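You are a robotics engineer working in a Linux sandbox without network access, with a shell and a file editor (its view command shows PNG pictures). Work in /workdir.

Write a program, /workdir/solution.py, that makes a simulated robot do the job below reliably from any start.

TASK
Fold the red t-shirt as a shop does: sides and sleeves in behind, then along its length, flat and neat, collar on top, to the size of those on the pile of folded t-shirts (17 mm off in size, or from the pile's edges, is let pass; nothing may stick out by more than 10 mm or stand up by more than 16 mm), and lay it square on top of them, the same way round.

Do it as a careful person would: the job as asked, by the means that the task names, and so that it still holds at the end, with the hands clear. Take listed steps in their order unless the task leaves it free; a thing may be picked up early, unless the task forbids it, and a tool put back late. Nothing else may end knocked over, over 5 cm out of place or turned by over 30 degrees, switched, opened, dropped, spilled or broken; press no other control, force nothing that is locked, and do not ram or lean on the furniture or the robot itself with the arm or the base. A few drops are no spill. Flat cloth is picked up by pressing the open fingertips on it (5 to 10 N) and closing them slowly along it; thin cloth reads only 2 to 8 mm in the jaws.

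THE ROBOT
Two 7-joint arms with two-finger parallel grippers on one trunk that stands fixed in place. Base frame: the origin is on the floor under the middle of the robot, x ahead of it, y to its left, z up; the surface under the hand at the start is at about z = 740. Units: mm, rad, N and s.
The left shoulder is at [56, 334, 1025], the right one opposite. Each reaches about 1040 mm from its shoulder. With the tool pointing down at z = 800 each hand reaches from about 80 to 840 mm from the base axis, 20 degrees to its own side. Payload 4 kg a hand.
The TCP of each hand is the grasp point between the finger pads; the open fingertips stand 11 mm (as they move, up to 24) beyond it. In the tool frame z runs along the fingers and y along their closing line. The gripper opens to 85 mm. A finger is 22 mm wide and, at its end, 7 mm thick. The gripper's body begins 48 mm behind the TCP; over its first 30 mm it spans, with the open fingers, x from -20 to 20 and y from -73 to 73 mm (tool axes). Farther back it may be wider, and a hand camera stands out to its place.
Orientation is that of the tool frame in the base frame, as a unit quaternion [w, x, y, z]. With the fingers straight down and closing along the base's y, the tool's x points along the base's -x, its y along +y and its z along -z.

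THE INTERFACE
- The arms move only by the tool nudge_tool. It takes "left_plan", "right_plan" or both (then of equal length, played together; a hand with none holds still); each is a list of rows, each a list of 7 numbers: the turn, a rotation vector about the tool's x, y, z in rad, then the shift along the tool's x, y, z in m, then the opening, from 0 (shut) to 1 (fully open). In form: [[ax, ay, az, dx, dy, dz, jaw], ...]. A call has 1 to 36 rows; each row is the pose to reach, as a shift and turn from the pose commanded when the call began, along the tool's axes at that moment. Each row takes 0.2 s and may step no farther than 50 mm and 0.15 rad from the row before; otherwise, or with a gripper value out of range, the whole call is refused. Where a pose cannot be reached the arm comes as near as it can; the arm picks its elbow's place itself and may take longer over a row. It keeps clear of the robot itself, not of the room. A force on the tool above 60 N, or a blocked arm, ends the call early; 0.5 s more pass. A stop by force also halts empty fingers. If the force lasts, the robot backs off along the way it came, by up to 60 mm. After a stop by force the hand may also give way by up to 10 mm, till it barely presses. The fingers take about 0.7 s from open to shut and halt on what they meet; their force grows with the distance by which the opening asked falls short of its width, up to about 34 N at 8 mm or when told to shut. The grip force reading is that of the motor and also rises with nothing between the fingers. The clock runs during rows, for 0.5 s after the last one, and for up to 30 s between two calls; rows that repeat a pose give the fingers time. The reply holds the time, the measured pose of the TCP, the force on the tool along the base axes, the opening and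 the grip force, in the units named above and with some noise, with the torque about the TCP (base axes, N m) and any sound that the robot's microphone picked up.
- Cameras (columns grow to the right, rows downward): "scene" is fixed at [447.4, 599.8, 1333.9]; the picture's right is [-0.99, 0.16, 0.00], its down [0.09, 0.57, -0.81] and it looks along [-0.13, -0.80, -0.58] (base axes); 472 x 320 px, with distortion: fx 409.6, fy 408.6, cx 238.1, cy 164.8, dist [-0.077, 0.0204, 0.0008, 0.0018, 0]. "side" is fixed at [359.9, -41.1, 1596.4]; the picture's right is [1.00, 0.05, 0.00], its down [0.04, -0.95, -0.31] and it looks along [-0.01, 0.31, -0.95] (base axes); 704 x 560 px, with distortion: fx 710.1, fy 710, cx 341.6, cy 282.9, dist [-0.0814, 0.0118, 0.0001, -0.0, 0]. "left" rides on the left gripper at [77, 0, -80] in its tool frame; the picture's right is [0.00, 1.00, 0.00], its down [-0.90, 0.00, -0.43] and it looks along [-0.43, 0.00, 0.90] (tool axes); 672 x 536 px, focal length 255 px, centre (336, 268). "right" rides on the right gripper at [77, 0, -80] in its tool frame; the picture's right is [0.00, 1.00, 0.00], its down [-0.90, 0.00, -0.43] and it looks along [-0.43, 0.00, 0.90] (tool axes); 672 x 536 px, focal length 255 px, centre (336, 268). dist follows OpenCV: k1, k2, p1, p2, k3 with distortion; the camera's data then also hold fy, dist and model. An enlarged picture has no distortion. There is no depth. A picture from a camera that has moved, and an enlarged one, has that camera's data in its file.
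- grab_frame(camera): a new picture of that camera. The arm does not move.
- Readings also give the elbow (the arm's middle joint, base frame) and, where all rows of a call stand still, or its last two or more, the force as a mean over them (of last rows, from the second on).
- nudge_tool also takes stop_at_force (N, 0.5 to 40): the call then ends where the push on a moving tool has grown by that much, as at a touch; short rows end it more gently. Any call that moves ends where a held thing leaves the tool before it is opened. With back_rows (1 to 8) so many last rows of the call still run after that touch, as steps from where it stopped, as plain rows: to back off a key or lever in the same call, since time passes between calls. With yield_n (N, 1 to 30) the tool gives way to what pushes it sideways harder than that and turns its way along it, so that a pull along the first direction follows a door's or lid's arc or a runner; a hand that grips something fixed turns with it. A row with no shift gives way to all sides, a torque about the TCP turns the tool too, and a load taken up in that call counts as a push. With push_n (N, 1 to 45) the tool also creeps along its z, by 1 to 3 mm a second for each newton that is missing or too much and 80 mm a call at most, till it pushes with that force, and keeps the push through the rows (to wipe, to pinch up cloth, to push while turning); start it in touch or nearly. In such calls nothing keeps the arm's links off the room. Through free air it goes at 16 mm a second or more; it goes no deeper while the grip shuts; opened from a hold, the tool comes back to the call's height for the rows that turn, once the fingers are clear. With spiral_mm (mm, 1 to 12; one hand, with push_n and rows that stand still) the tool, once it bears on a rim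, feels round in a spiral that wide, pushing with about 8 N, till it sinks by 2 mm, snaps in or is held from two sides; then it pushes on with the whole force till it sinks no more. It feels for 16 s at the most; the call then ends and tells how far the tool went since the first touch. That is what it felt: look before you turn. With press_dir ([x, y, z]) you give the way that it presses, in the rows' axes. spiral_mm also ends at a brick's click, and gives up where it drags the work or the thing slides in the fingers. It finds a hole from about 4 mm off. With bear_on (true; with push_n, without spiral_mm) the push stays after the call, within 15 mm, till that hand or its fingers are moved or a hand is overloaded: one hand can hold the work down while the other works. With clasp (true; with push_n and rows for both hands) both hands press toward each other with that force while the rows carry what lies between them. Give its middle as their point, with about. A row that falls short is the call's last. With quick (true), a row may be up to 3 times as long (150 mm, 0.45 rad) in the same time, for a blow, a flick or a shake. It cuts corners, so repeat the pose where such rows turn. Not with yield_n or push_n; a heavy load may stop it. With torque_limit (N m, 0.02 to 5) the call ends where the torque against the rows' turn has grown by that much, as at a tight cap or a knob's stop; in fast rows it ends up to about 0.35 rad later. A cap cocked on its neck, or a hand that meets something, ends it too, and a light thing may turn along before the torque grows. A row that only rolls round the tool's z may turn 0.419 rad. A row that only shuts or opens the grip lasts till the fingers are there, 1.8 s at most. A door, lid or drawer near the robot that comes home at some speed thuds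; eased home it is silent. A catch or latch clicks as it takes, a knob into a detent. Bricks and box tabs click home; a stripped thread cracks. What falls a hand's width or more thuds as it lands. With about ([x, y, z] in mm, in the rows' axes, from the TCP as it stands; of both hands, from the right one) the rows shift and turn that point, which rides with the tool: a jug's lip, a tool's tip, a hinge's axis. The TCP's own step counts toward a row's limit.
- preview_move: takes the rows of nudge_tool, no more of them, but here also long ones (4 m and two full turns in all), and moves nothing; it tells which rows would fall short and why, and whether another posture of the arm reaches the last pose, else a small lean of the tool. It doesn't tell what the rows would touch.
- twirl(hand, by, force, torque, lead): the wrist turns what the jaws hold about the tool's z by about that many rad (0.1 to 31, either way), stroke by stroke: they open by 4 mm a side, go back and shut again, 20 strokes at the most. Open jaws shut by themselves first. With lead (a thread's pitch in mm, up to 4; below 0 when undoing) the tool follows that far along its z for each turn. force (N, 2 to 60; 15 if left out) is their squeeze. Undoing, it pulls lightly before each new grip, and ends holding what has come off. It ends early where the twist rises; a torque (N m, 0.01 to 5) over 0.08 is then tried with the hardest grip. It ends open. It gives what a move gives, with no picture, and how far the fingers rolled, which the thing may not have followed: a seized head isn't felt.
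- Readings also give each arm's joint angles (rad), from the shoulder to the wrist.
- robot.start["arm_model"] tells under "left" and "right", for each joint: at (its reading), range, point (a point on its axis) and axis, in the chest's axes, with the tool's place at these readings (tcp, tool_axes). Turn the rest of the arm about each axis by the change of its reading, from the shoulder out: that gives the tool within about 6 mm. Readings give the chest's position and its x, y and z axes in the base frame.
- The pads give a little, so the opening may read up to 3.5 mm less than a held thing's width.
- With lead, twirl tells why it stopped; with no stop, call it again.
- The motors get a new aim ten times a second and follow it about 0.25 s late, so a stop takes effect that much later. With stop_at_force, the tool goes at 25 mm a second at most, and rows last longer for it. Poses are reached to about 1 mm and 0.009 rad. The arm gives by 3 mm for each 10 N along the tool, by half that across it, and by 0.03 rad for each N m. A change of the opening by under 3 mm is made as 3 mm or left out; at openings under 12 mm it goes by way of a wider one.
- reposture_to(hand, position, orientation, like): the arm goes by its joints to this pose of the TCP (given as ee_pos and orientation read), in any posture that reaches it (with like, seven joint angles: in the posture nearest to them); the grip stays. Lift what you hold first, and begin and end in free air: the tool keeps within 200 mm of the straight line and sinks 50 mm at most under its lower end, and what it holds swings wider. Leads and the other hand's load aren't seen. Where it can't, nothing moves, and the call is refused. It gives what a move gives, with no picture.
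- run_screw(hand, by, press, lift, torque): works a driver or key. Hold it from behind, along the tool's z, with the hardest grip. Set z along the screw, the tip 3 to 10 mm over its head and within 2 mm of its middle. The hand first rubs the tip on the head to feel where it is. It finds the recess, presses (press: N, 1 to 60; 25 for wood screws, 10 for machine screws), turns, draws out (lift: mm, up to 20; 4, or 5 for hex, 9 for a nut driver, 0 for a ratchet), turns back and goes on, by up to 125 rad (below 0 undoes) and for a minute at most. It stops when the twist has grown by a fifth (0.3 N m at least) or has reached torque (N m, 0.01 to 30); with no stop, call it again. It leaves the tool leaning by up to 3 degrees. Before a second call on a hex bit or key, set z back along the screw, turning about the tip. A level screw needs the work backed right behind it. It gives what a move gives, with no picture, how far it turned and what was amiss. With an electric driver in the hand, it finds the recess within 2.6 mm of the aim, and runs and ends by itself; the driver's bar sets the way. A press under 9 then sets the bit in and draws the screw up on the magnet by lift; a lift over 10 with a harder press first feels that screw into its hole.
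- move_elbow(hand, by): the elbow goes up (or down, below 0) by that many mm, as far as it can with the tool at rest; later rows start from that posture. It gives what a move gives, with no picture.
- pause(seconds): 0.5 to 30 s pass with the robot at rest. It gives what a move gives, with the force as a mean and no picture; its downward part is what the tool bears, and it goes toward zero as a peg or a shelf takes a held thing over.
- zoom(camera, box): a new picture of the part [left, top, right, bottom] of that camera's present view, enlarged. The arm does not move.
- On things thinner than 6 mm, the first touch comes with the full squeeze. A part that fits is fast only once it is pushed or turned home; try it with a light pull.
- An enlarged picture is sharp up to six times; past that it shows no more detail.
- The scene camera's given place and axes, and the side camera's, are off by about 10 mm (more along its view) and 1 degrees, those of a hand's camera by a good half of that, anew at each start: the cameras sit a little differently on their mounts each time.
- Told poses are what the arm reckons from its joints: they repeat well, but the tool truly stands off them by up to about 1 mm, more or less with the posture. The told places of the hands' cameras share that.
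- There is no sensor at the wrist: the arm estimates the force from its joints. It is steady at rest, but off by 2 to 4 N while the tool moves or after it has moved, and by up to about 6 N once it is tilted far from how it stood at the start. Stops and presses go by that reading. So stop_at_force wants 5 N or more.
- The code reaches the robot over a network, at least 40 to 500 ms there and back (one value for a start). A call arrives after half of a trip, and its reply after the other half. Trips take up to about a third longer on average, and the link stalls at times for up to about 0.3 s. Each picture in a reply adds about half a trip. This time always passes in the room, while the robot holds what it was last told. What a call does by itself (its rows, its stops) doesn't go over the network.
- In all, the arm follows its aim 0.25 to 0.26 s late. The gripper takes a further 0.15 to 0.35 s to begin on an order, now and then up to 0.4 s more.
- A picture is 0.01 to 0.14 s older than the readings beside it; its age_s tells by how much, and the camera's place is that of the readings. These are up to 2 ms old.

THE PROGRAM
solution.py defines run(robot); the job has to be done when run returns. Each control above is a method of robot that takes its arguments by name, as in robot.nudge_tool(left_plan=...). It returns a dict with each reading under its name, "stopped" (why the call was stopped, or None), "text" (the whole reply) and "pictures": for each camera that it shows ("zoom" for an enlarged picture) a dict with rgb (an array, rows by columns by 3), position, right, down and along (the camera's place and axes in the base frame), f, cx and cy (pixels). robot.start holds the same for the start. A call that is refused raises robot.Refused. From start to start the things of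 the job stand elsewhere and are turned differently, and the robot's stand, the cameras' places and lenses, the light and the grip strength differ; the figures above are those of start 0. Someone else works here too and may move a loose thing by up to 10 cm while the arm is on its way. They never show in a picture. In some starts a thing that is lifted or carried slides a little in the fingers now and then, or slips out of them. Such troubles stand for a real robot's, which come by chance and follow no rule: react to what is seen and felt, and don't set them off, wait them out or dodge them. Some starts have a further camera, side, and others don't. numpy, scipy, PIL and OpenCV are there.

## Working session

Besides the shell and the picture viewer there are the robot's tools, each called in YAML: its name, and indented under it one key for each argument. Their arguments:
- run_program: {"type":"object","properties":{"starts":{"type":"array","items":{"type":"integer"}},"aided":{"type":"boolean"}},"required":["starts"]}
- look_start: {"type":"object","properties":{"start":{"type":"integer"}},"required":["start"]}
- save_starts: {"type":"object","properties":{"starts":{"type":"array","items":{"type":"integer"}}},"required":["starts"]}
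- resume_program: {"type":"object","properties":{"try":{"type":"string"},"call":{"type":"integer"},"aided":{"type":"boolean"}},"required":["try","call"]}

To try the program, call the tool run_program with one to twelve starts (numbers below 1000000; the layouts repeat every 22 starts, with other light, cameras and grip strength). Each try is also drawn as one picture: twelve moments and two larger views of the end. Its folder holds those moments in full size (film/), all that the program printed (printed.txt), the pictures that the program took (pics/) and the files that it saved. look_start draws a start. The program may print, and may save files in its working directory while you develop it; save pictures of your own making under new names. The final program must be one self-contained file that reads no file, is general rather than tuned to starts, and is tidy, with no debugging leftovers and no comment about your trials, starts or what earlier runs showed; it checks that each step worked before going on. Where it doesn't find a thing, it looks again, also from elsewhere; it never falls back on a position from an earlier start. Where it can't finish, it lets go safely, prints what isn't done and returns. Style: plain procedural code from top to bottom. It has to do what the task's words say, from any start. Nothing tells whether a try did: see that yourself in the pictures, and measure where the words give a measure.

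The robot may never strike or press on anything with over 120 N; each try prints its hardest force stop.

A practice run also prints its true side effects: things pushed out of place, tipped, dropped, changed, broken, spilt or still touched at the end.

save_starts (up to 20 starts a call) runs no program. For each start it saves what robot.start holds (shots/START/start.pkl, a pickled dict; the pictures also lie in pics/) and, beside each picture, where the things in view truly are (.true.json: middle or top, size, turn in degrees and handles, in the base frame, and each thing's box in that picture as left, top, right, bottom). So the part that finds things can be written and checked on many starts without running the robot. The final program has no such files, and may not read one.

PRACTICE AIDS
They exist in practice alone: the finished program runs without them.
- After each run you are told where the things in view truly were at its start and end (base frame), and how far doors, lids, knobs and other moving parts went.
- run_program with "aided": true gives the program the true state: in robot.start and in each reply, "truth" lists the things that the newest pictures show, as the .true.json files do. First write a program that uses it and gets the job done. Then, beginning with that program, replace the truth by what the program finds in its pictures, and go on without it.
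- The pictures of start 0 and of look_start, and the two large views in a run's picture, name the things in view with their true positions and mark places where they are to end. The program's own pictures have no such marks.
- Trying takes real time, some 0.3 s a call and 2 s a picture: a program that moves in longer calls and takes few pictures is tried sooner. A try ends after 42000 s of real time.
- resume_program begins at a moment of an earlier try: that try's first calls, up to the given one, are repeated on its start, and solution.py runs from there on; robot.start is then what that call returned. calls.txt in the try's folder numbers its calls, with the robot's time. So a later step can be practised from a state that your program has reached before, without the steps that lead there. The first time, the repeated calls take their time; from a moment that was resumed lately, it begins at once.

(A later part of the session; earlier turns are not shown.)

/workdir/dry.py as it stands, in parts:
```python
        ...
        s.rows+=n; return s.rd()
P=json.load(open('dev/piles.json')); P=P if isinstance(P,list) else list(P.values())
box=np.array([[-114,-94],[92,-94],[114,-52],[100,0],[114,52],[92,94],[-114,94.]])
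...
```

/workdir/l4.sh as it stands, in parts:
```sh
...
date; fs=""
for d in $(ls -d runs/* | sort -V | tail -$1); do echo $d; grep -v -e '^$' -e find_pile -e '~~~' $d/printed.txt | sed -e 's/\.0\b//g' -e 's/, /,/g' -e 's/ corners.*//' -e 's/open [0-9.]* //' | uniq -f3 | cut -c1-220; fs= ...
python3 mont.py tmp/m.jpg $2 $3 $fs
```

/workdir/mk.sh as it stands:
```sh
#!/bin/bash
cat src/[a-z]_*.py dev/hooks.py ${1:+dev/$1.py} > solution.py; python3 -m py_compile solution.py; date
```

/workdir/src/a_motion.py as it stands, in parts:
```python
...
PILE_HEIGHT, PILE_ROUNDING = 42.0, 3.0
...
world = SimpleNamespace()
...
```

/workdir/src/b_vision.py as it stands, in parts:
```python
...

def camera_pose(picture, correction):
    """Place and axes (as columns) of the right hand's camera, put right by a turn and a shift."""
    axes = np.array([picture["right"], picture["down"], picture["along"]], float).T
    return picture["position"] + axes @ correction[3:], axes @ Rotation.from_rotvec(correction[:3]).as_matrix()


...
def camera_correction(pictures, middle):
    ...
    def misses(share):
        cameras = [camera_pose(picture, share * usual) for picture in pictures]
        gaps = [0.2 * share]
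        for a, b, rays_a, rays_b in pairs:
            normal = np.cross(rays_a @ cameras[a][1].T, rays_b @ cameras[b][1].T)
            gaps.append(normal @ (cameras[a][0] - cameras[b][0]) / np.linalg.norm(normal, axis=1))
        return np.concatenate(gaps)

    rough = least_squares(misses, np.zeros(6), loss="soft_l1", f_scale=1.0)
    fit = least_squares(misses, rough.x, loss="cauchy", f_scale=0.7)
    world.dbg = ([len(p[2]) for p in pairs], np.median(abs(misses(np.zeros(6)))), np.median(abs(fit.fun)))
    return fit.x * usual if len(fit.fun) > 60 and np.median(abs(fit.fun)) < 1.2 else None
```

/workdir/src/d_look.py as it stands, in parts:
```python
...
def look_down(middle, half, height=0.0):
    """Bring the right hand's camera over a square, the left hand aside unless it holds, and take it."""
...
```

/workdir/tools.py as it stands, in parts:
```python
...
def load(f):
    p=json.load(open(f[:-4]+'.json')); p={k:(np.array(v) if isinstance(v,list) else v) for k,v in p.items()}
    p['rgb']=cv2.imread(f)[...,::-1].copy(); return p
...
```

```bash
cd /workdir && python3 -c "
from PIL import Image
im=Image.open('runs/037_start67/film.png');print(im.size)
im.resize((im.width*2//5,im.height*2//5)).save('tmp/m.jpg')"; for s in 68 70; do grep NOTE -B2 runs/037_start$s/printed.txt | head -12| sed 's/\.0\b//g; s/, /,/g' | cut -c1-420; done; for s in 71 80; do grep -v 'pinch\|^$' runs/037_start$s/printed.txt | sed 's/\.0\b//g; s/, /,/g; s/corners.*//' | cut -c1-170 | tail -n +4 | head -34; done
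```

```text
(1280, 1000)
[55 188s r1901]   edges_in_place True True True area 141875 print 0 [509.6,304.1] -84.5 [192,197]
[57 196s r1950]   pinch ('l',[701,197],4.2,5) ('r',[698,-96],1.9,2.2)
[59 200s r2083]   NOTE ['stopped in row 2 (left hand): the arm was blocked (arm near the other arm); the commanded pose is now the measured one'] [532.3,181.6,771.8] [584.4,-106.7,772.3] [1,0.8,0.6,2.2,0.2,-0.3,0.6] [1,0.9,0.7,2,0.7,-0.3,0.3]
[73 205s r1863] slants [22,50]
[75 213s r1940]   pinch ('l',[644,-116],4.3,5) ('r',[470,-135],4.3,3.6)
[76 213s r2179]   NOTE ['left hand out of reach,approached as far as the arm can: row 31 (row 31: the arm would meet the other arm; short by 10 mm and 0.052 rad)'] [450.9,-481.9,950] [533.5,-645.2,962.8] [1.5,1.3,1,0.6,-0.5,0.8,-1.8] [-0.6,0.9,0.3,0.7,-0.3,1.8,1.2]
[79 224s r2360]   NOTE ['left hand out of reach,approached as far as the arm can: row 1 (row 1: the arm would meet the other arm; short by 6 mm and 0.035 rad)'] [447.4,-487.1,954.7] [532.6,-644.7,965.8] [1.4,1.2,0.3,0.5,0.4,0.8,-2.1] [-0.6,0.9,0.3,0.8,-0.3,1.8,1.2]
[82 228s r2468]   NOTE ['left hand out of reach,approached as far as the arm can: row 1 (row 1: the arm would meet the other arm; short by 4 mm and 0.017 rad)'] [447.7,-487,954.8] [532.4,-644.8,964.9] [1.4,1.2,0.3,0.5,0.4,0.8,-2.1] [-0.6,0.9,0.3,0.8,-0.3,1.8,1.2]
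[20 48s r37]   truth [[560,3,745],[577,14,742],[655,-35,741],[516,84,741]] [652,66,742] open 0.2 top 810 
[20 48s r37]   edges_in_place False False False area 29359 print 0 [693.3,-318] -239.4 [-1000,-1000]
[20 48s r37] draw_out
[26 74s r477]   truth [[533,155,750],[398,-55,743],[549,-49,746],[483,322,766]] [508,159,752] open 0.4 top 781 
[32 100s r960]   truth [[501,120,741],[337,-84,742],[658,44,751],[334,298,756]] [574,283,742] open 0.7 top 769 
[32 100s r961]   edges_in_place False True False area 95122 print 4258 [591.5,282] -143.6 [236,180]
[32 100s r961] spread_by_tip
[38 123s r1337]   truth [[600,353,742],[645,41,749],[373,-77,750],[320,327,754]] [467,158,746] open 0.7 top 774 
[38 123s r1337]   edges_in_place False False False area 90314 print 1184 [199.8,144.4] 5.1 [-195,221]
[38 123s r1337] lay_by_hem
[47 163s r1742]   truth [[718,-96,742],[415,-119,742],[380,184,741],[688,215,741]] [525,308,742] open 0.9 top 775 
[47 163s r1742]   edges_in_place True False False area 124876 print 0 [530.9,308.1] -86.3 [196,168]
[47 163s r1742] lay_by_shoulders
[54 186s r2005]   truth [[725,-67,742],[421,-108,752],[361,212,741],[696,273,741]] [522,311,742] open 0.9 top 767 
[54 186s r2005]   edges_in_place False True False area 123680 print 0 [529.1,345.1] -85 [195,186]
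[54 186s r2005] lay_by_hem
[63 224s r2347]   truth [[717,-99,742],[416,-116,742],[352,182,741],[686,236,741]] [505,296,742] open 0.9 top 762 
[63 224s r2347]   edges_in_place True True False area 126874 print 0 [517.4,300.1] -84.1 [198,191]
[63 224s r2347] lay_by_sleeves
[63 224s r2347] lay_by_shoulders
[70 253s r2702]   truth [[728,-65,742],[419,-110,752],[294,213,743],[725,275,741]] [520,283,742] open 0.9 top 770 
[70 253s r2703]   edges_in_place False True False area 122843 print 0 [525.2,345.7] -84.4 [210,228]
[70 253s r2703] lay_by_hem
[79 288s r3008]   truth [[719,-98,742],[414,-124,742],[353,156,741],[695,240,741]] [494,291,742] open 0.9 top 767 
[79 288s r3009]   edges_in_place True True False area 127009 print 0 [509.4,295.9] -83.2 [205,192]
[79 288s r3009] lay_by_shoulders
[86 315s r3279]   truth [[722,-68,742],[420,-109,752],[355,152,744],[709,277,741]] [509,301,743] open 0.9 top 768 
[86 315s r3279]   edges_in_place False False False area 120818 print 0 [521.6,344] -84.8 [204,164]
Traceback (most recent call last):
  File "solution.py",line 1223,in run
    try: _run(_Spy(robot))
         ~~~~^^^^^^^^^^^^^
  File "solution.py",line 1143,in run
    fault = fold_and_stack()
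[20 45s r37]   truth [[443,-364,745],[463,-360,742],[515,-436,741],[434,-273,741]] [552,-342,742] open 0.2 top 809 
[20 45s r37]   edges_in_place False False False area 33373 print 287 [486.7,-705.7] -256.2 [-1000,-1000]
[20 45s r37] draw_out
[28 73s r512]   truth [[476,-152,749],[531,-201,742],[556,-242,753],[416,-63,741]] [549,-90,742] open 0.3 top 786 
[34 94s r892]   truth [[517,43,747],[565,-60,743],[323,-261,746],[407,50,741]] [475,-77,747] open 0.4 top 785 
[34 94s r892]   edges_in_place False False False area 56680 print 868 [426.8,140.1] -121.9 [227,55]
[34 94s r892] draw_out
[41 117s r1164]   truth [[516,-103,742],[508,33,769],[601,-270,742],[376,-423,750]] [527,-328,750] open 0.6 top 783 
[47 143s r1562]   truth [[468,-104,742],[325,65,754],[634,-52,742],[310,-412,746]] [539,-291,742] open 0.8 top 768 
[47 143s r1562]   edges_in_place False True False area 113318 print 0 [553.3,-293.5] -221 [248,240]
[47 143s r1562] spread_by_tip
[53 169s r1920]   truth [[593,-316,743],[594,-40,745],[331,66,758],[330,-414,743]] [408,-174,747] open 0.7 top 764 
[53 169s r1920]   edges_in_place False False False area 105306 print 0 [446.9,-445.4] 88.6 [151,145]
[53 169s r1920] spread_by_tip
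[59 191s r2209]   truth [[526,-122,755],[314,71,751],[584,-45,744],[288,-384,756]] [482,-283,742] open 0.6 top 770 
[59 191s r2209]   edges_in_place False True False area 82901 print 0 [494.8,-285.7] -222.7 [191,243]
[59 191s r2209] draw_out
[65 211s r2450]   truth [[423,-387,745],[472,-206,747],[514,35,768],[529,-423,745]] [607,-181,743] open 0.5 top 783 
[71 236s r2845]   truth [[616,-315,742],[599,-28,744],[336,75,754],[331,-393,743]] [423,-159,748] open 0.7 top 768 
[71 236s r2845]   edges_in_place False True False area 106464 print 0 [184.8,-157.6] -0 [243,233]
[71 236s r2845] spread_by_tip
[79 265s r3089]   truth [[318,-411,742],[498,-180,749],[295,79,766],[588,-255,741]] [472,-23,742] open 0.6 top 773 
[79 265s r3089]   edges_in_place False True False area 86104 print 0 [490.5,-15.1] -135.1 [240,147]
[79 265s r3089] spread_by_tip
[85 287s r3296]   truth [[605,-294,746],[590,-12,746],[284,77,741],[330,-377,754]] [394,-137,747] open 0.7 top 771 
[85 287s r3296]   edges_in_place False True False area 106043 print 0 [175.6,-156.7] 1.3 [233,227]
[85 287s r3296] lay_by_hem
[94 321s r3460]   truth [[393,-384,748],[689,-347,745],[682,-26,741],[344,-54,741]] [525,50,742] open 0.9 top 765 
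[94 321s r3460]   edges_in_place True True True area 139948 print 4662 [518.8,64.4] -85.1 [189,193]
Traceback (most recent call last):
  File "solution.py",line 1223,in run
    try: _run(_Spy(robot))
         ~~~~^^^^^^^^^^^^^
  File "solution.py",line 1143,in run
```

View /workdir/tmp/m.jpg

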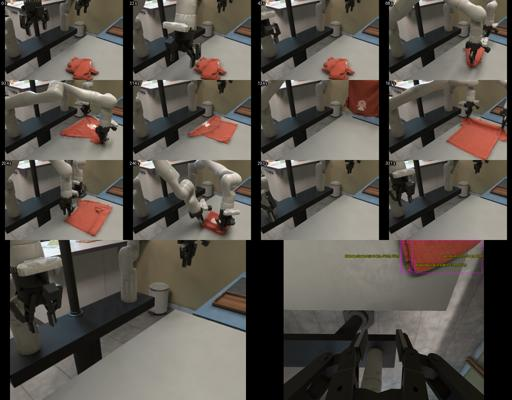

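```bash
cd /workdir && for d in runs/03[67]_*; do echo -n "${d:5} "; grep -m1 camera_corr $d/printed.txt | sed 's/.*correction//' | tr '\n' ' '; grep -m1 find_pile $d/printed.txt | awk '{printf "%s %s ",$8,$9}';  grep -m1 survey $d/printed.txt | sed 's/.*err//' | tr '\n' ' '; python3 -c "
import pickle,numpy as np;np.set_printoptions(precision=1,suppress=True);W=pickle.load(open('$d/world.pkl','rb'));c=W[max(W)]['correction'];print(np.degrees(c[:3]),c[3:])"; done; python3 - <<'EOF'
import re,glob,numpy as np
for d in sorted(glob.glob('runs/03[67]_*')):
    L=open(d+'/printed.txt').read().split('\n'); o=[]
    for a,b in zip(L,L[1:]):
        if 'truth' in a and ('find_packet' in b or '] sides' in b):
            c=np.array(eval(a.split('corners ')[1])); s=sorted([np.linalg.norm(c[0]-c[1])/2+np.linalg.norm(c[2]-c[3])/2,np.linalg.norm(c[1]-c[2])/2+np.linalg.norm(c[0]-c[3])/2])[::-1]
            o.append('%d,%d'%tuple(s)+('/%d,%d'%tuple(eval(re.findall(r'\[[^\]]*\]',b)[2])) if 'packet' in b else ''))
    print(d[5:],*o)
EOF
```

```text
036_start286  [12, 24, 47, 23, 67, 84] [2.79, 0.57] [228.1, 188.6]  [-0.9, -0.8] 1.4 [ 0.6  0.3 -0.9] [-1.4  1.6 -2. ]
036_start36  [69, 75, 98, 68, 114, 158] [2.57, 0.37] [228.7, 188.9]  [-1.0, 0.1] 0.4 [0.3 0.3 0.3] [-5.9  1.4 -9.6]
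036_start45  [37, 55, 46, 50, 78, 64] [2.98, 0.56] [229.7, 189.5]  [-2.7, -0.9] 1.7 [-0.3 -0.1  0.6] [ 2.5 -1.8 -6.3]
036_start46  [23, 45, 83, 29, 79, 110] [1.65, 0.4] [230.7, 190.5]  [1.3, 0.4] 1.6 [-0.1  0.1  0. ] [0.8 0.5 0.9]
036_start48  [24, 29, 33, 27, 53, 47] [4.98, 0.77] [228.4, 188.9]  [-1.4, -1.8] 1.6 [ 0.1  0.2 -0.1] [ 4.2 -6.4 -8.5]
036_start49  [62, 77, 99, 79, 96, 138] [2.59, 0.41] [224.3, 185.6]  [-0.2, 1.7] 0.5 [ 0.7 -0.5 -0.1] [-0.9  2.4 25.1]
036_start52  [37, 38, 56, 2, 31, 32] [8.24, 0.7] [226.3, 186.8]  [-2.1, -1.7] 2.0 [-0.3 -0.1 -0. ] [5.8 1.7 7. ]
036_start53  [31, 39, 93, 32, 100, 112] [5.16, 0.47] [228.9, 189.2]  [-1.5, 0.2] 1.8 [-0.1 -0.1 -0.6] [-2.6 -5.4  5.7]
036_start55  [19, 25, 40, 19, 84, 64] [2.09, 0.61] [232.0, 191.5]  [-0.2, -2.3] 1.4 [ 0.8  0.4 -0.2] [ 0.2  4.1 -6.2]
036_start57  [100, 136, 112, 133, 116, 158] [5.06, 0.31] [226.8, 187.7]  [1.2, 0.5] 0.6 [ 0.9 -0.2 -0.2] [ 4.2  9.8 13. ]
036_start62  [55, 63, 95, 62, 110, 135] [2.91, 0.44] [226.9, 187.8]  [-0.8, 0.0] 0.8 [ 0.  -0.   0.1] [-1.1 -5.7  2.9]
036_start63  [15, 33, 59, 39, 74, 109] [4.4, 0.46] [227.6, 188.7]  [-1.5, 0.2] 1.1 [0.7 0.2 0.4] [-6.3  3.5  9.9]
037_start308  [54, 72, 86, 65, 109, 98] [10.28, 0.55] [230.7, 190.7]  [1.5, -1.9] 2.2 [-0.5  1.1 -0.8] [ 7.5 -3.2 -9.4]
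037_start67  [42, 50, 26, 60, 61, 53] [3.7, 0.57] [230.5, 190.1]  [-0.8, -0.4] 2.4 [ 0.3 -0.3 -1.4] [6.  5.2 7.9]
037_start68  [30, 33, 38, 28, 56, 39] [5.98, 0.66] [226.7, 188.1]  [-0.3, -0.5] 0.8 [0.3 0.2 0.2] [-1.6 -6.9 -8.8]
037_start69  [62, 66, 68, 78, 87, 100] [1.66, 0.53] [226.5, 187.5]  [-0.4, 0.6] 1.7 [-0.1  0.3 -0.7] [-0.2 -0.1 11.2]
037_start70  [48, 51, 54, 51, 83, 83] [8.14, 0.58] [231.9, 191.8]  [0.1, -1.1] 2.3 [ 0.1  0.6 -0.8] [ 7.5  2.3 -3.9]
037_start71  [9, 16, 19, 26, 29, 26] [3.75, 0.7] [212.8, 176.3]  [-3.1, 3.7] -2.4 [-0.4 -0.3  3.5] [-4.2 -4.6 31.5]
037_start72  [57, 69, 67, 54, 91, 92] [3.73, 0.65] [230.2, 190.4]  [-0.4, 0.5] 0.9 [ 0.5 -0.2  0.1] [-1.3 -1.5 -3.7]
037_start73  [62, 64, 60, 85, 73, 119] [5.57, 0.45] [228.9, 189.3]  [-1.0, 0.8] 1.0 [ 0.1  0.  -0.6] [-5.1  4.2  8.1]
037_start77  [36, 52, 35, 47, 76, 60] [1.72, 0.77] [225.2, 186.1]  [-1.3, -1.3] 0.7 [-0.1  0.1 -0.2] [-1.3 -1.6 -5.1]
037_start80  [77, 72, 66, 80, 75, 82] [5.28, 0.62] [228.3, 189.0]  [0.4, 3.0] 0.6 [ 0.1 -0.5  0.5] [-5.9 -0.9 -9.4]
037_start81  [15, 35, 29, 21, 51, 53] [4.78, 0.55] [227.1, 187.9]  [-0.8, -0.0] 1.1 [ 0.3 -0.1  0.3] [ 4.7 -6.1 -3.9]
037_start82  [28, 42, 30, 27, 36, 33] [4.02, 0.64] [228.7, 188.3]  [0.3, 0.3] 1.6 [-0.2  0.2  0.1] [ 1.7 -5.8 -4.9]
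036_start286 417,179 195,191/236,209 195,191/237,208 193,175/218,212 195,177/226,214 196,179/226,214 195,180/226,215
036_start36
036_start45 410,188 194,193/231,212 194,193/232,212 191,179/217,214 197,177/224,214 198,178/224,214 199,179/225,215
036_start46 417,179 205,180/225,192 205,180/225,192 204,176/230,205 208,176/234,204
036_start48
036_start49 413,175 201,172/216,187 201,172/217,187 199,172/220,187 200,176/222,186
036_start52 414,181 210,185/243,216 210,185/246,216 191,189/236,216 208,179/236,215
036_start53 416,173 198,176/223,189 198,176/223,190 195,179/217,192 200,176/225,190
036_start55 416,184 203,181/239,199 203,181/240,199 188,180/224,211 193,181/229,209 194,181/229,211
036_start57
036_start62
036_start63 416,184 195,191/229,209 195,191/229,209 196,191/225,210 198,194/231,206
037_start308 413,181 192,189/223,201 192,189/223,201 213,173/222,232
037_start67 418,173 212,183/244,200 212,183/245,201 215,167/241,219 211,178/243,215
037_start68
037_start69 414,176 190,185/217,199 190,185/218,199 197,184/215,223
037_start70 403,182 213,191/246,205 213,191/247,205
037_start71
037_start72 414,183 199,187/221,198 199,187/222,197 188,182/219,201 194,184/221,202
037_start73 416,177 216,184/243,199 216,184/244,199 208,188/253,212 221,182/253,210
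037_start77 414,179 182,169/198,201 182,169/197,201 287,103/309,215
037_start80
037_start81 412,169 201,168/214,186 201,168/213,186 195,172/208,191 196,176/213,190
037_start82 412,177 204,189/234,202 204,189/234,202 204,192/230,207 209,192/233,203
```

```bash
cd /workdir && cat > dev/s2.py <<'EOF'
_cc=camera_correction
def camera_correction(pictures,middle):
    _pk.dump(([{k:(v if k!='rgb' else np.array(v)) for k,v in p.items()} for p in pictures],middle),open('cal.pkl','wb')); return _cc(pictures,middle)
def fold_and_stack():
    p=look_down(world.pile.middle,170,PILE_HEIGHT); _pk.dump((dict(p),world.layout),open('pile.pkl','wb')); return 'dev'
EOF
./mk.sh s2
```

```text
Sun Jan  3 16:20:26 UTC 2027
```

run_program:
  starts: [71,49,57,308,70,77,52,69]
  aided: true

```text
start 71: the program ran to its end; ended at 57 s after 28 calls; force stops 0; side effects: none; picture: runs/038_start71/film.png
truly, at the start (base frame, mm): red t-shirt middle [610.0, 16.0, 762.0], its own corners (two of the hem, then the upper outer ends) [[560.0, 3.0, 745.0], [577.0, 14.0, 742.0], [655.0, -35.0, 741.0], [516.0, 84.0, 741.0]], the middle of its top edge [652.0, 66.0, 742.0], 23% lying open; folded teal t-shirt middle [540.0, -384.0, 771.0], turned -114.0 degrees; folded yellow t-shirt middle [549.0, -380.0, 750.0], turned -117.0 degrees
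truly, at the end (base frame, mm): red t-shirt middle [610.0, 16.0, 762.0], its own corners (two of the hem, then the upper outer ends) [[560.0, 3.0, 745.0], [577.0, 14.0, 742.0], [655.0, -35.0, 741.0], [516.0, 84.0, 741.0]], the middle of its top edge [652.0, 66.0, 742.0], 23% lying open; folded teal t-shirt middle [540.0, -384.0, 771.0], turned -114.0 degrees; folded yellow t-shirt middle [549.0, -380.0, 750.0], turned -117.0 degrees

start 49: the program ran to its end; ended at 51 s after 28 calls; force stops 0; side effects: none; picture: runs/038_start49/film.png
truly, at the start (base frame, mm): red t-shirt middle [610.0, 16.0, 762.0], its own corners (two of the hem, then the upper outer ends) [[560.0, 3.0, 745.0], [577.0, 14.0, 742.0], [655.0, -35.0, 741.0], [516.0, 84.0, 741.0]], the middle of its top edge [652.0, 66.0, 742.0], 23% lying open; folded teal t-shirt middle [540.0, -384.0, 771.0], turned -114.0 degrees; folded yellow t-shirt middle [549.0, -380.0, 750.0], turned -117.0 degrees
truly, at the end (base frame, mm): red t-shirt middle [610.0, 16.0, 762.0], its own corners (two of the hem, then the upper outer ends) [[560.0, 3.0, 745.0], [577.0, 14.0, 742.0], [655.0, -35.0, 741.0], [516.0, 84.0, 741.0]], the middle of its top edge [652.0, 66.0, 742.0], 23% lying open; folded teal t-shirt middle [540.0, -384.0, 771.0], turned -114.0 degrees; folded yellow t-shirt middle [549.0, -380.0, 750.0], turned -117.0 degrees

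start 57: the program ran to its end; ended at 58 s after 28 calls; force stops 0; side effects: none; picture: runs/038_start57/film.png
truly, at the start (base frame, mm): red t-shirt middle [618.0, -124.0, 762.0], its own corners (two of the hem, then the upper outer ends) [[566.0, -124.0, 745.0], [586.0, -117.0, 742.0], [648.0, -186.0, 741.0], [545.0, -35.0, 741.0]], the middle of its top edge [672.0, -87.0, 742.0], 23% lying open; folded teal t-shirt middle [545.0, -408.0, 771.0], turned -113.0 degrees; folded yellow t-shirt middle [554.0, -404.0, 750.0], turned -116.0 degrees
truly, at the end (base frame, mm): red t-shirt middle [618.0, -124.0, 762.0], its own corners (two of the hem, then the upper outer ends) [[566.0, -124.0, 745.0], [586.0, -117.0, 742.0], [648.0, -186.0, 741.0], [545.0, -35.0, 741.0]], the middle of its top edge [672.0, -87.0, 742.0], 23% lying open; folded teal t-shirt middle [545.0, -408.0, 771.0], turned -113.0 degrees; folded yellow t-shirt middle [554.0, -404.0, 750.0], turned -116.0 degrees

start 308: the program ran to its end; ended at 48 s after 26 calls; force stops 0; side effects: none; picture: runs/038_start308/film.png
truly, at the start (base frame, mm): red t-shirt middle [438.0, 69.0, 762.0], its own corners (two of the hem, then the upper outer ends) [[389.0, 51.0, 745.0], [405.0, 64.0, 742.0], [487.0, 21.0, 741.0], [338.0, 127.0, 741.0]], the middle of its top edge [475.0, 123.0, 742.0], 23% lying open; folded teal t-shirt middle [531.0, -301.0, 771.0], turned -65.0 degrees; folded yellow t-shirt middle [538.0, -295.0, 750.0], turned -68.0 degrees
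truly, at the end (base frame, mm): red t-shirt middle [438.0, 69.0, 762.0], its own corners (two of the hem, then the upper outer ends) [[389.0, 51.0, 745.0], [405.0, 64.0, 742.0], [487.0, 21.0, 741.0], [338.0, 127.0, 741.0]], the middle of its top edge [475.0, 123.0, 742.0], 23% lying open; folded teal t-shirt middle [531.0, -301.0, 771.0], turned -65.0 degrees; folded yellow t-shirt middle [538.0, -295.0, 750.0], turned -68.0 degrees

start 70: the program ran to its end; ended at 59 s after 28 calls; force stops 0; side effects: none; picture: runs/038_start70/film.png
truly, at the start (base frame, mm): red t-shirt middle [546.0, -129.0, 762.0], its own corners (two of the hem, then the upper outer ends) [[499.0, -152.0, 745.0], [514.0, -137.0, 742.0], [600.0, -171.0, 741.0], [440.0, -82.0, 741.0]], the middle of its top edge [577.0, -71.0, 742.0], 22% lying open; folded teal t-shirt middle [576.0, -537.0, 771.0], turned -62.0 degrees; folded yellow t-shirt middle [583.0, -532.0, 750.0], turned -65.0 degrees
truly, at the end (base frame, mm): red t-shirt middle [546.0, -129.0, 762.0], its own corners (two of the hem, then the upper outer ends) [[499.0, -152.0, 745.0], [514.0, -137.0, 742.0], [600.0, -171.0, 741.0], [440.0, -82.0, 741.0]], the middle of its top edge [577.0, -71.0, 742.0], 22% lying open; folded teal t-shirt middle [576.0, -537.0, 771.0], turned -62.0 degrees; folded yellow t-shirt middle [583.0, -532.0, 750.0], turned -65.0 degrees

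start 77: the program ran to its end; ended at 49 s after 26 calls; force stops 0; side effects: none; picture: runs/038_start77/film.png
truly, at the start (base frame, mm): red t-shirt middle [625.0, -94.0, 762.0], its own corners (two of the hem, then the upper outer ends) [[574.0, -109.0, 745.0], [592.0, -97.0, 742.0], [670.0, -145.0, 741.0], [529.0, -29.0, 741.0]], the middle of its top edge [666.0, -44.0, 742.0], 23% lying open; folded teal t-shirt middle [676.0, -420.0, 771.0], turned -68.0 degrees; folded yellow t-shirt middle [684.0, -412.0, 750.0], turned -71.0 degrees
truly, at the end (base frame, mm): red t-shirt middle [625.0, -94.0, 762.0], its own corners (two of the hem, then the upper outer ends) [[574.0, -109.0, 745.0], [592.0, -97.0, 742.0], [670.0, -145.0, 741.0], [529.0, -29.0, 741.0]], the middle of its top edge [666.0, -44.0, 742.0], 23% lying open; folded teal t-shirt middle [676.0, -420.0, 771.0], turned -68.0 degrees; folded yellow t-shirt middle [684.0, -412.0, 750.0], turned -71.0 degrees

start 52: the program ran to its end; ended at 52 s after 26 calls; force stops 0; side effects: none; picture: runs/038_start52/film.png
truly, at the start (base frame, mm): red t-shirt middle [477.0, -17.0, 762.0], its own corners (two of the hem, then the upper outer ends) [[427.0, -3.0, 745.0], [448.0, -2.0, 742.0], [489.0, -85.0, 741.0], [430.0, 88.0, 741.0]], the middle of its top edge [539.0, 4.0, 742.0], 23% lying open; folded teal t-shirt middle [386.0, -342.0, 771.0], turned -73.0 degrees; folded yellow t-shirt middle [395.0, -331.0, 750.0], turned -76.0 degrees
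truly, at the end (base frame, mm): red t-shirt middle [477.0, -17.0, 762.0], its own corners (two of the hem, then the upper outer ends) [[427.0, -3.0, 745.0], [448.0, -2.0, 742.0], [489.0, -85.0, 741.0], [430.0, 88.0, 741.0]], the middle of its top edge [539.0, 4.0, 742.0], 23% lying open; folded teal t-shirt middle [386.0, -342.0, 771.0], turned -73.0 degrees; folded yellow t-shirt middle [395.0, -331.0, 750.0], turned -76.0 degrees

start 69: the program ran to its end; ended at 61 s after 28 calls; force stops 0; side effects: none; picture: runs/038_start69/film.png
truly, at the start (base frame, mm): red t-shirt middle [553.0, 156.0, 762.0], its own corners (two of the hem, then the upper outer ends) [[501.0, 147.0, 745.0], [520.0, 157.0, 742.0], [593.0, 101.0, 741.0], [464.0, 231.0, 741.0]], the middle of its top edge [599.0, 203.0, 742.0], 23% lying open; folded teal t-shirt middle [441.0, -292.0, 771.0], turned -108.0 degrees; folded yellow t-shirt middle [451.0, -291.0, 750.0], turned -110.0 degrees
truly, at the end (base frame, mm): red t-shirt middle [553.0, 156.0, 762.0], its own corners (two of the hem, then the upper outer ends) [[501.0, 147.0, 745.0], [520.0, 157.0, 742.0], [593.0, 101.0, 741.0], [464.0, 231.0, 741.0]], the middle of its top edge [599.0, 203.0, 742.0], 23% lying open; folded teal t-shirt middle [441.0, -292.0, 771.0], turned -108.0 degrees; folded yellow t-shirt middle [451.0, -291.0, 750.0], turned -110.0 degrees
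```

```bash
cd /workdir && cat > cal.py <<'EOF'
import glob,pickle,numpy as np,json,sys
np.set_printoptions(precision=1,suppress=True,linewidth=200)
src=''.join(open(f).read() for f in sorted(glob.glob('src/[a-z]_*.py')))
P=json.load(open('dev/piles.json')); P=P if isinstance(P,list) else list(P.values())
for name,rep in (('old','0.2 * share'),('w0.6','np.tile(0.1*share,36)'),('w1','np.tile(0.1*share,100)'),('w2','np.tile(0.1*share,400)')):
    S={}; exec(src.replace('gaps = [0.2 * share]','gaps = [%s]'%rep).replace('return fit.x * usual if','world.pairs=pairs\n    return fit.x * usual if'),S); w=S['world']; print(name)
    for d in sorted(glob.glob('runs/038_*')):
        pics,m=pickle.load(open(d+'/cal.pkl','rb')); w.correction=np.zeros(6); c=w.correction=S['camera_correction'](pics,m)
        cams=[S['camera_pose'](p,c) for p in pics]; Z=[]
        for a,b,ra,rb in w.pairs:
            A=ra@cams[a][1].T;B=rb@cams[b][1].T;n=np.cross(A,B); t=np.sum(np.cross(cams[b][0]-cams[a][0],B)*n,1)/np.sum(n*n,1); Z+=list(cams[a][0][2]+t*A[:,2]-740)
        p,l=pickle.load(open(d+'/pile.pkl','rb')); q=S['pile_in'](p,np.array(P[l][:2]),170)
        print('  ',d[14:],np.degrees(c[:3]),c[3:],q.size,q.middle-P[l][:2],round(q.angle-P[l][2],1),'z',np.percentile(Z,[10,50,75,90]))
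EOF
python3 cal.py
```

```text
old
   308 [-0.8  1.1 -0.9] [  7.8  -2.7 -16.8] [234.8 194.3] [-0.9 -2.6] 2.3 z [33.4 40.5 42.8 45.3]
   49 [-0.2 -0.5  0.6] [-2.8 -2.4 28.5] [221.1 182.8] [-1.6  2.7] -0.2 z [19.5 26.7 28.5 31.1]
   52 [0.  0.1 0.9] [2.4 5.2 3.7] [228.3 188.7] [-2.6 -0.8] 1.1 z [24.9 34.6 36.9 42.2]
   57 [ 0.7 -0.1 -0.6] [4.4 9.4 9.8] [228.7 189.5] [1.1 0.3] 1.1 z [29.6 35.1 37.  39.7]
   69 [-0.1  0.1 -0.6] [0.4 0.7 9.1] [228.2 188.8] [-0.4  0.6] 1.6 z [27.4 34.1 36.5 38.3]
   70 [-0.4  0.3 -0.5] [ 8.1 -1.1 -5. ] [231.4 191.3] [-0.2 -0.7] 2.0 z [30.7 37.1 39.1 42. ]
   71 [ 0.7 -0.2  3.9] [-6.  -0.7 40.5] [208.4 172.5] [-3.6  3.5] -2.8 z [ 4.1 11.5 14.6 19.5]
   77 [-0.1  0.1 -0.7] [  0.5   0.1 -10.7] [229.  189.2] [-0.8 -1.9] 1.2 z [26.4 33.5 37.3 40.9]
w0.6
   308 [-0.7  1.  -0.5] [  7.3  -2.7 -13.1] [232.6 192.5] [-0.8 -2.2] 1.9 z [31.4 38.3 40.6 43.2]
   49 [-0.2 -0.3 -0.1] [-1.9 -1.2 21. ] [225.8 186.8] [-1.2  1.8] 0.7 z [24.8 32.  33.9 36.3]
   52 [0.  0.1 0.8] [2.5 5.3 3.6] [228.3 188.6] [-2.6 -0.8] 1.2 z [25.1 34.8 37.2 42.3]
   57 [ 0.7 -0.1 -0.7] [4.4 9.4 9.3] [229.2 189.6] [1.2 0.3] 1.0 z [29.9 35.4 37.2 39.9]
   69 [-0.1  0.1 -0.6] [0.5 0.9 8.7] [228.4 189. ] [-0.4  0.7] 1.6 z [27.7 34.3 36.8 38.6]
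   70 [-0.4  0.3 -0.5] [ 8.  -1.  -4.7] [231.4 191.2] [-0.2 -0.6] 2.0 z [30.6 37.  39.  41.9]
   71 [0.  0.3 0.1] [0.5 2.9 6.6] [230.  190.2] [-1.1 -0.1] 1.0 z [28.7 34.5 38.4 42.2]
   77 [-0.   0.  -0.6] [  0.4   0.3 -10.1] [228.8 189. ] [-0.9 -1.8] 1.1 z [25.9 33.2 36.8 40.6]
w1
   308 [-0.5  0.9 -0.1] [ 6.9 -2.5 -9.2] [230.4 190.6] [-0.6 -1.9] 1.5 z [29.3 36.  38.4 40.8]
   49 [-0.3 -0.1 -0.6] [-1.3 -0.4 15.9] [229.8 189.4] [-0.7  1.2] 1.1 z [28.4 35.5 37.4 39.9]
   52 [0.  0.1 0.7] [2.7 5.3 3.5] [228.4 188.9] [-2.5 -0.7] 1.3 z [25.2 35.  37.4 42.4]
   57 [ 0.6 -0.1 -0.7] [4.4 9.3 8.8] [229.3 189.8] [1.2 0.3] 1.1 z [30.1 35.6 37.5 40.1]
   69 [-0.   0.1 -0.6] [0.7 1.1 8. ] [229.1 189.3] [-0.2  0.5] 1.6 z [27.9 34.6 37.1 39. ]
   70 [-0.3  0.3 -0.4] [ 7.8 -0.8 -4.3] [231.2 191. ] [-0.2 -0.7] 1.9 z [30.4 36.9 38.8 41.7]
   71 [-0.1  0.3 -0.1] [1.  2.8 4.1] [231.4 191.5] [-1.2 -0.2] 1.2 z [30.1 35.8 39.9 43.5]
   77 [ 0.   0.  -0.5] [ 0.2  0.7 -9.3] [228.6 188.5] [-0.9 -1.7] 1.0 z [25.4 32.7 36.1 40.2]
w2
   308 [-0.2  0.7  0.3] [ 6.9 -1.9 -4.2] [227.4 188.4] [-0.5 -1.5] 1.1 z [27.1 33.3 35.8 38.4]
   49 [-0.4 -0.  -0.9] [-1.1  0.4 10.7] [233.3 192.5] [-0.4  0.8] 1.4 z [31.7 38.7 40.7 43.2]
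   52 [0.  0.2 0.5] [2.9 5.2 3.2] [228.7 189. ] [-2.3 -1. ] 1.5 z [25.4 35.1 37.5 42.3]
   57 [ 0.5 -0.  -0.7] [4.1 8.7 7.7] [229.9 190.2] [0.8 0.2] 1.1 z [30.3 36.1 37.9 40.3]
   69 [-0.   0.  -0.6] [0.9 1.6 6.3] [230.  190.3] [-0.4  0.7] 1.5 z [28.6 35.6 38.  40.2]
   70 [-0.2  0.3 -0.2] [ 7.3 -0.3 -3. ] [230.2 190.4] [-0.3 -0.7] 1.7 z [30.  36.2 38.3 41. ]
   71 [-0.2  0.3 -0.1] [1.5 2.6 2.5] [232.3 192.2] [-1.1 -0.1] 1.2 z [30.6 36.6 40.8 43.9]
   77 [ 0.1 -0.  -0.2] [-0.1  0.9 -7.3] [227.6 187.7] [-1.1 -1.7] 0.7 z [24.3 31.5 35.  39.4]
```

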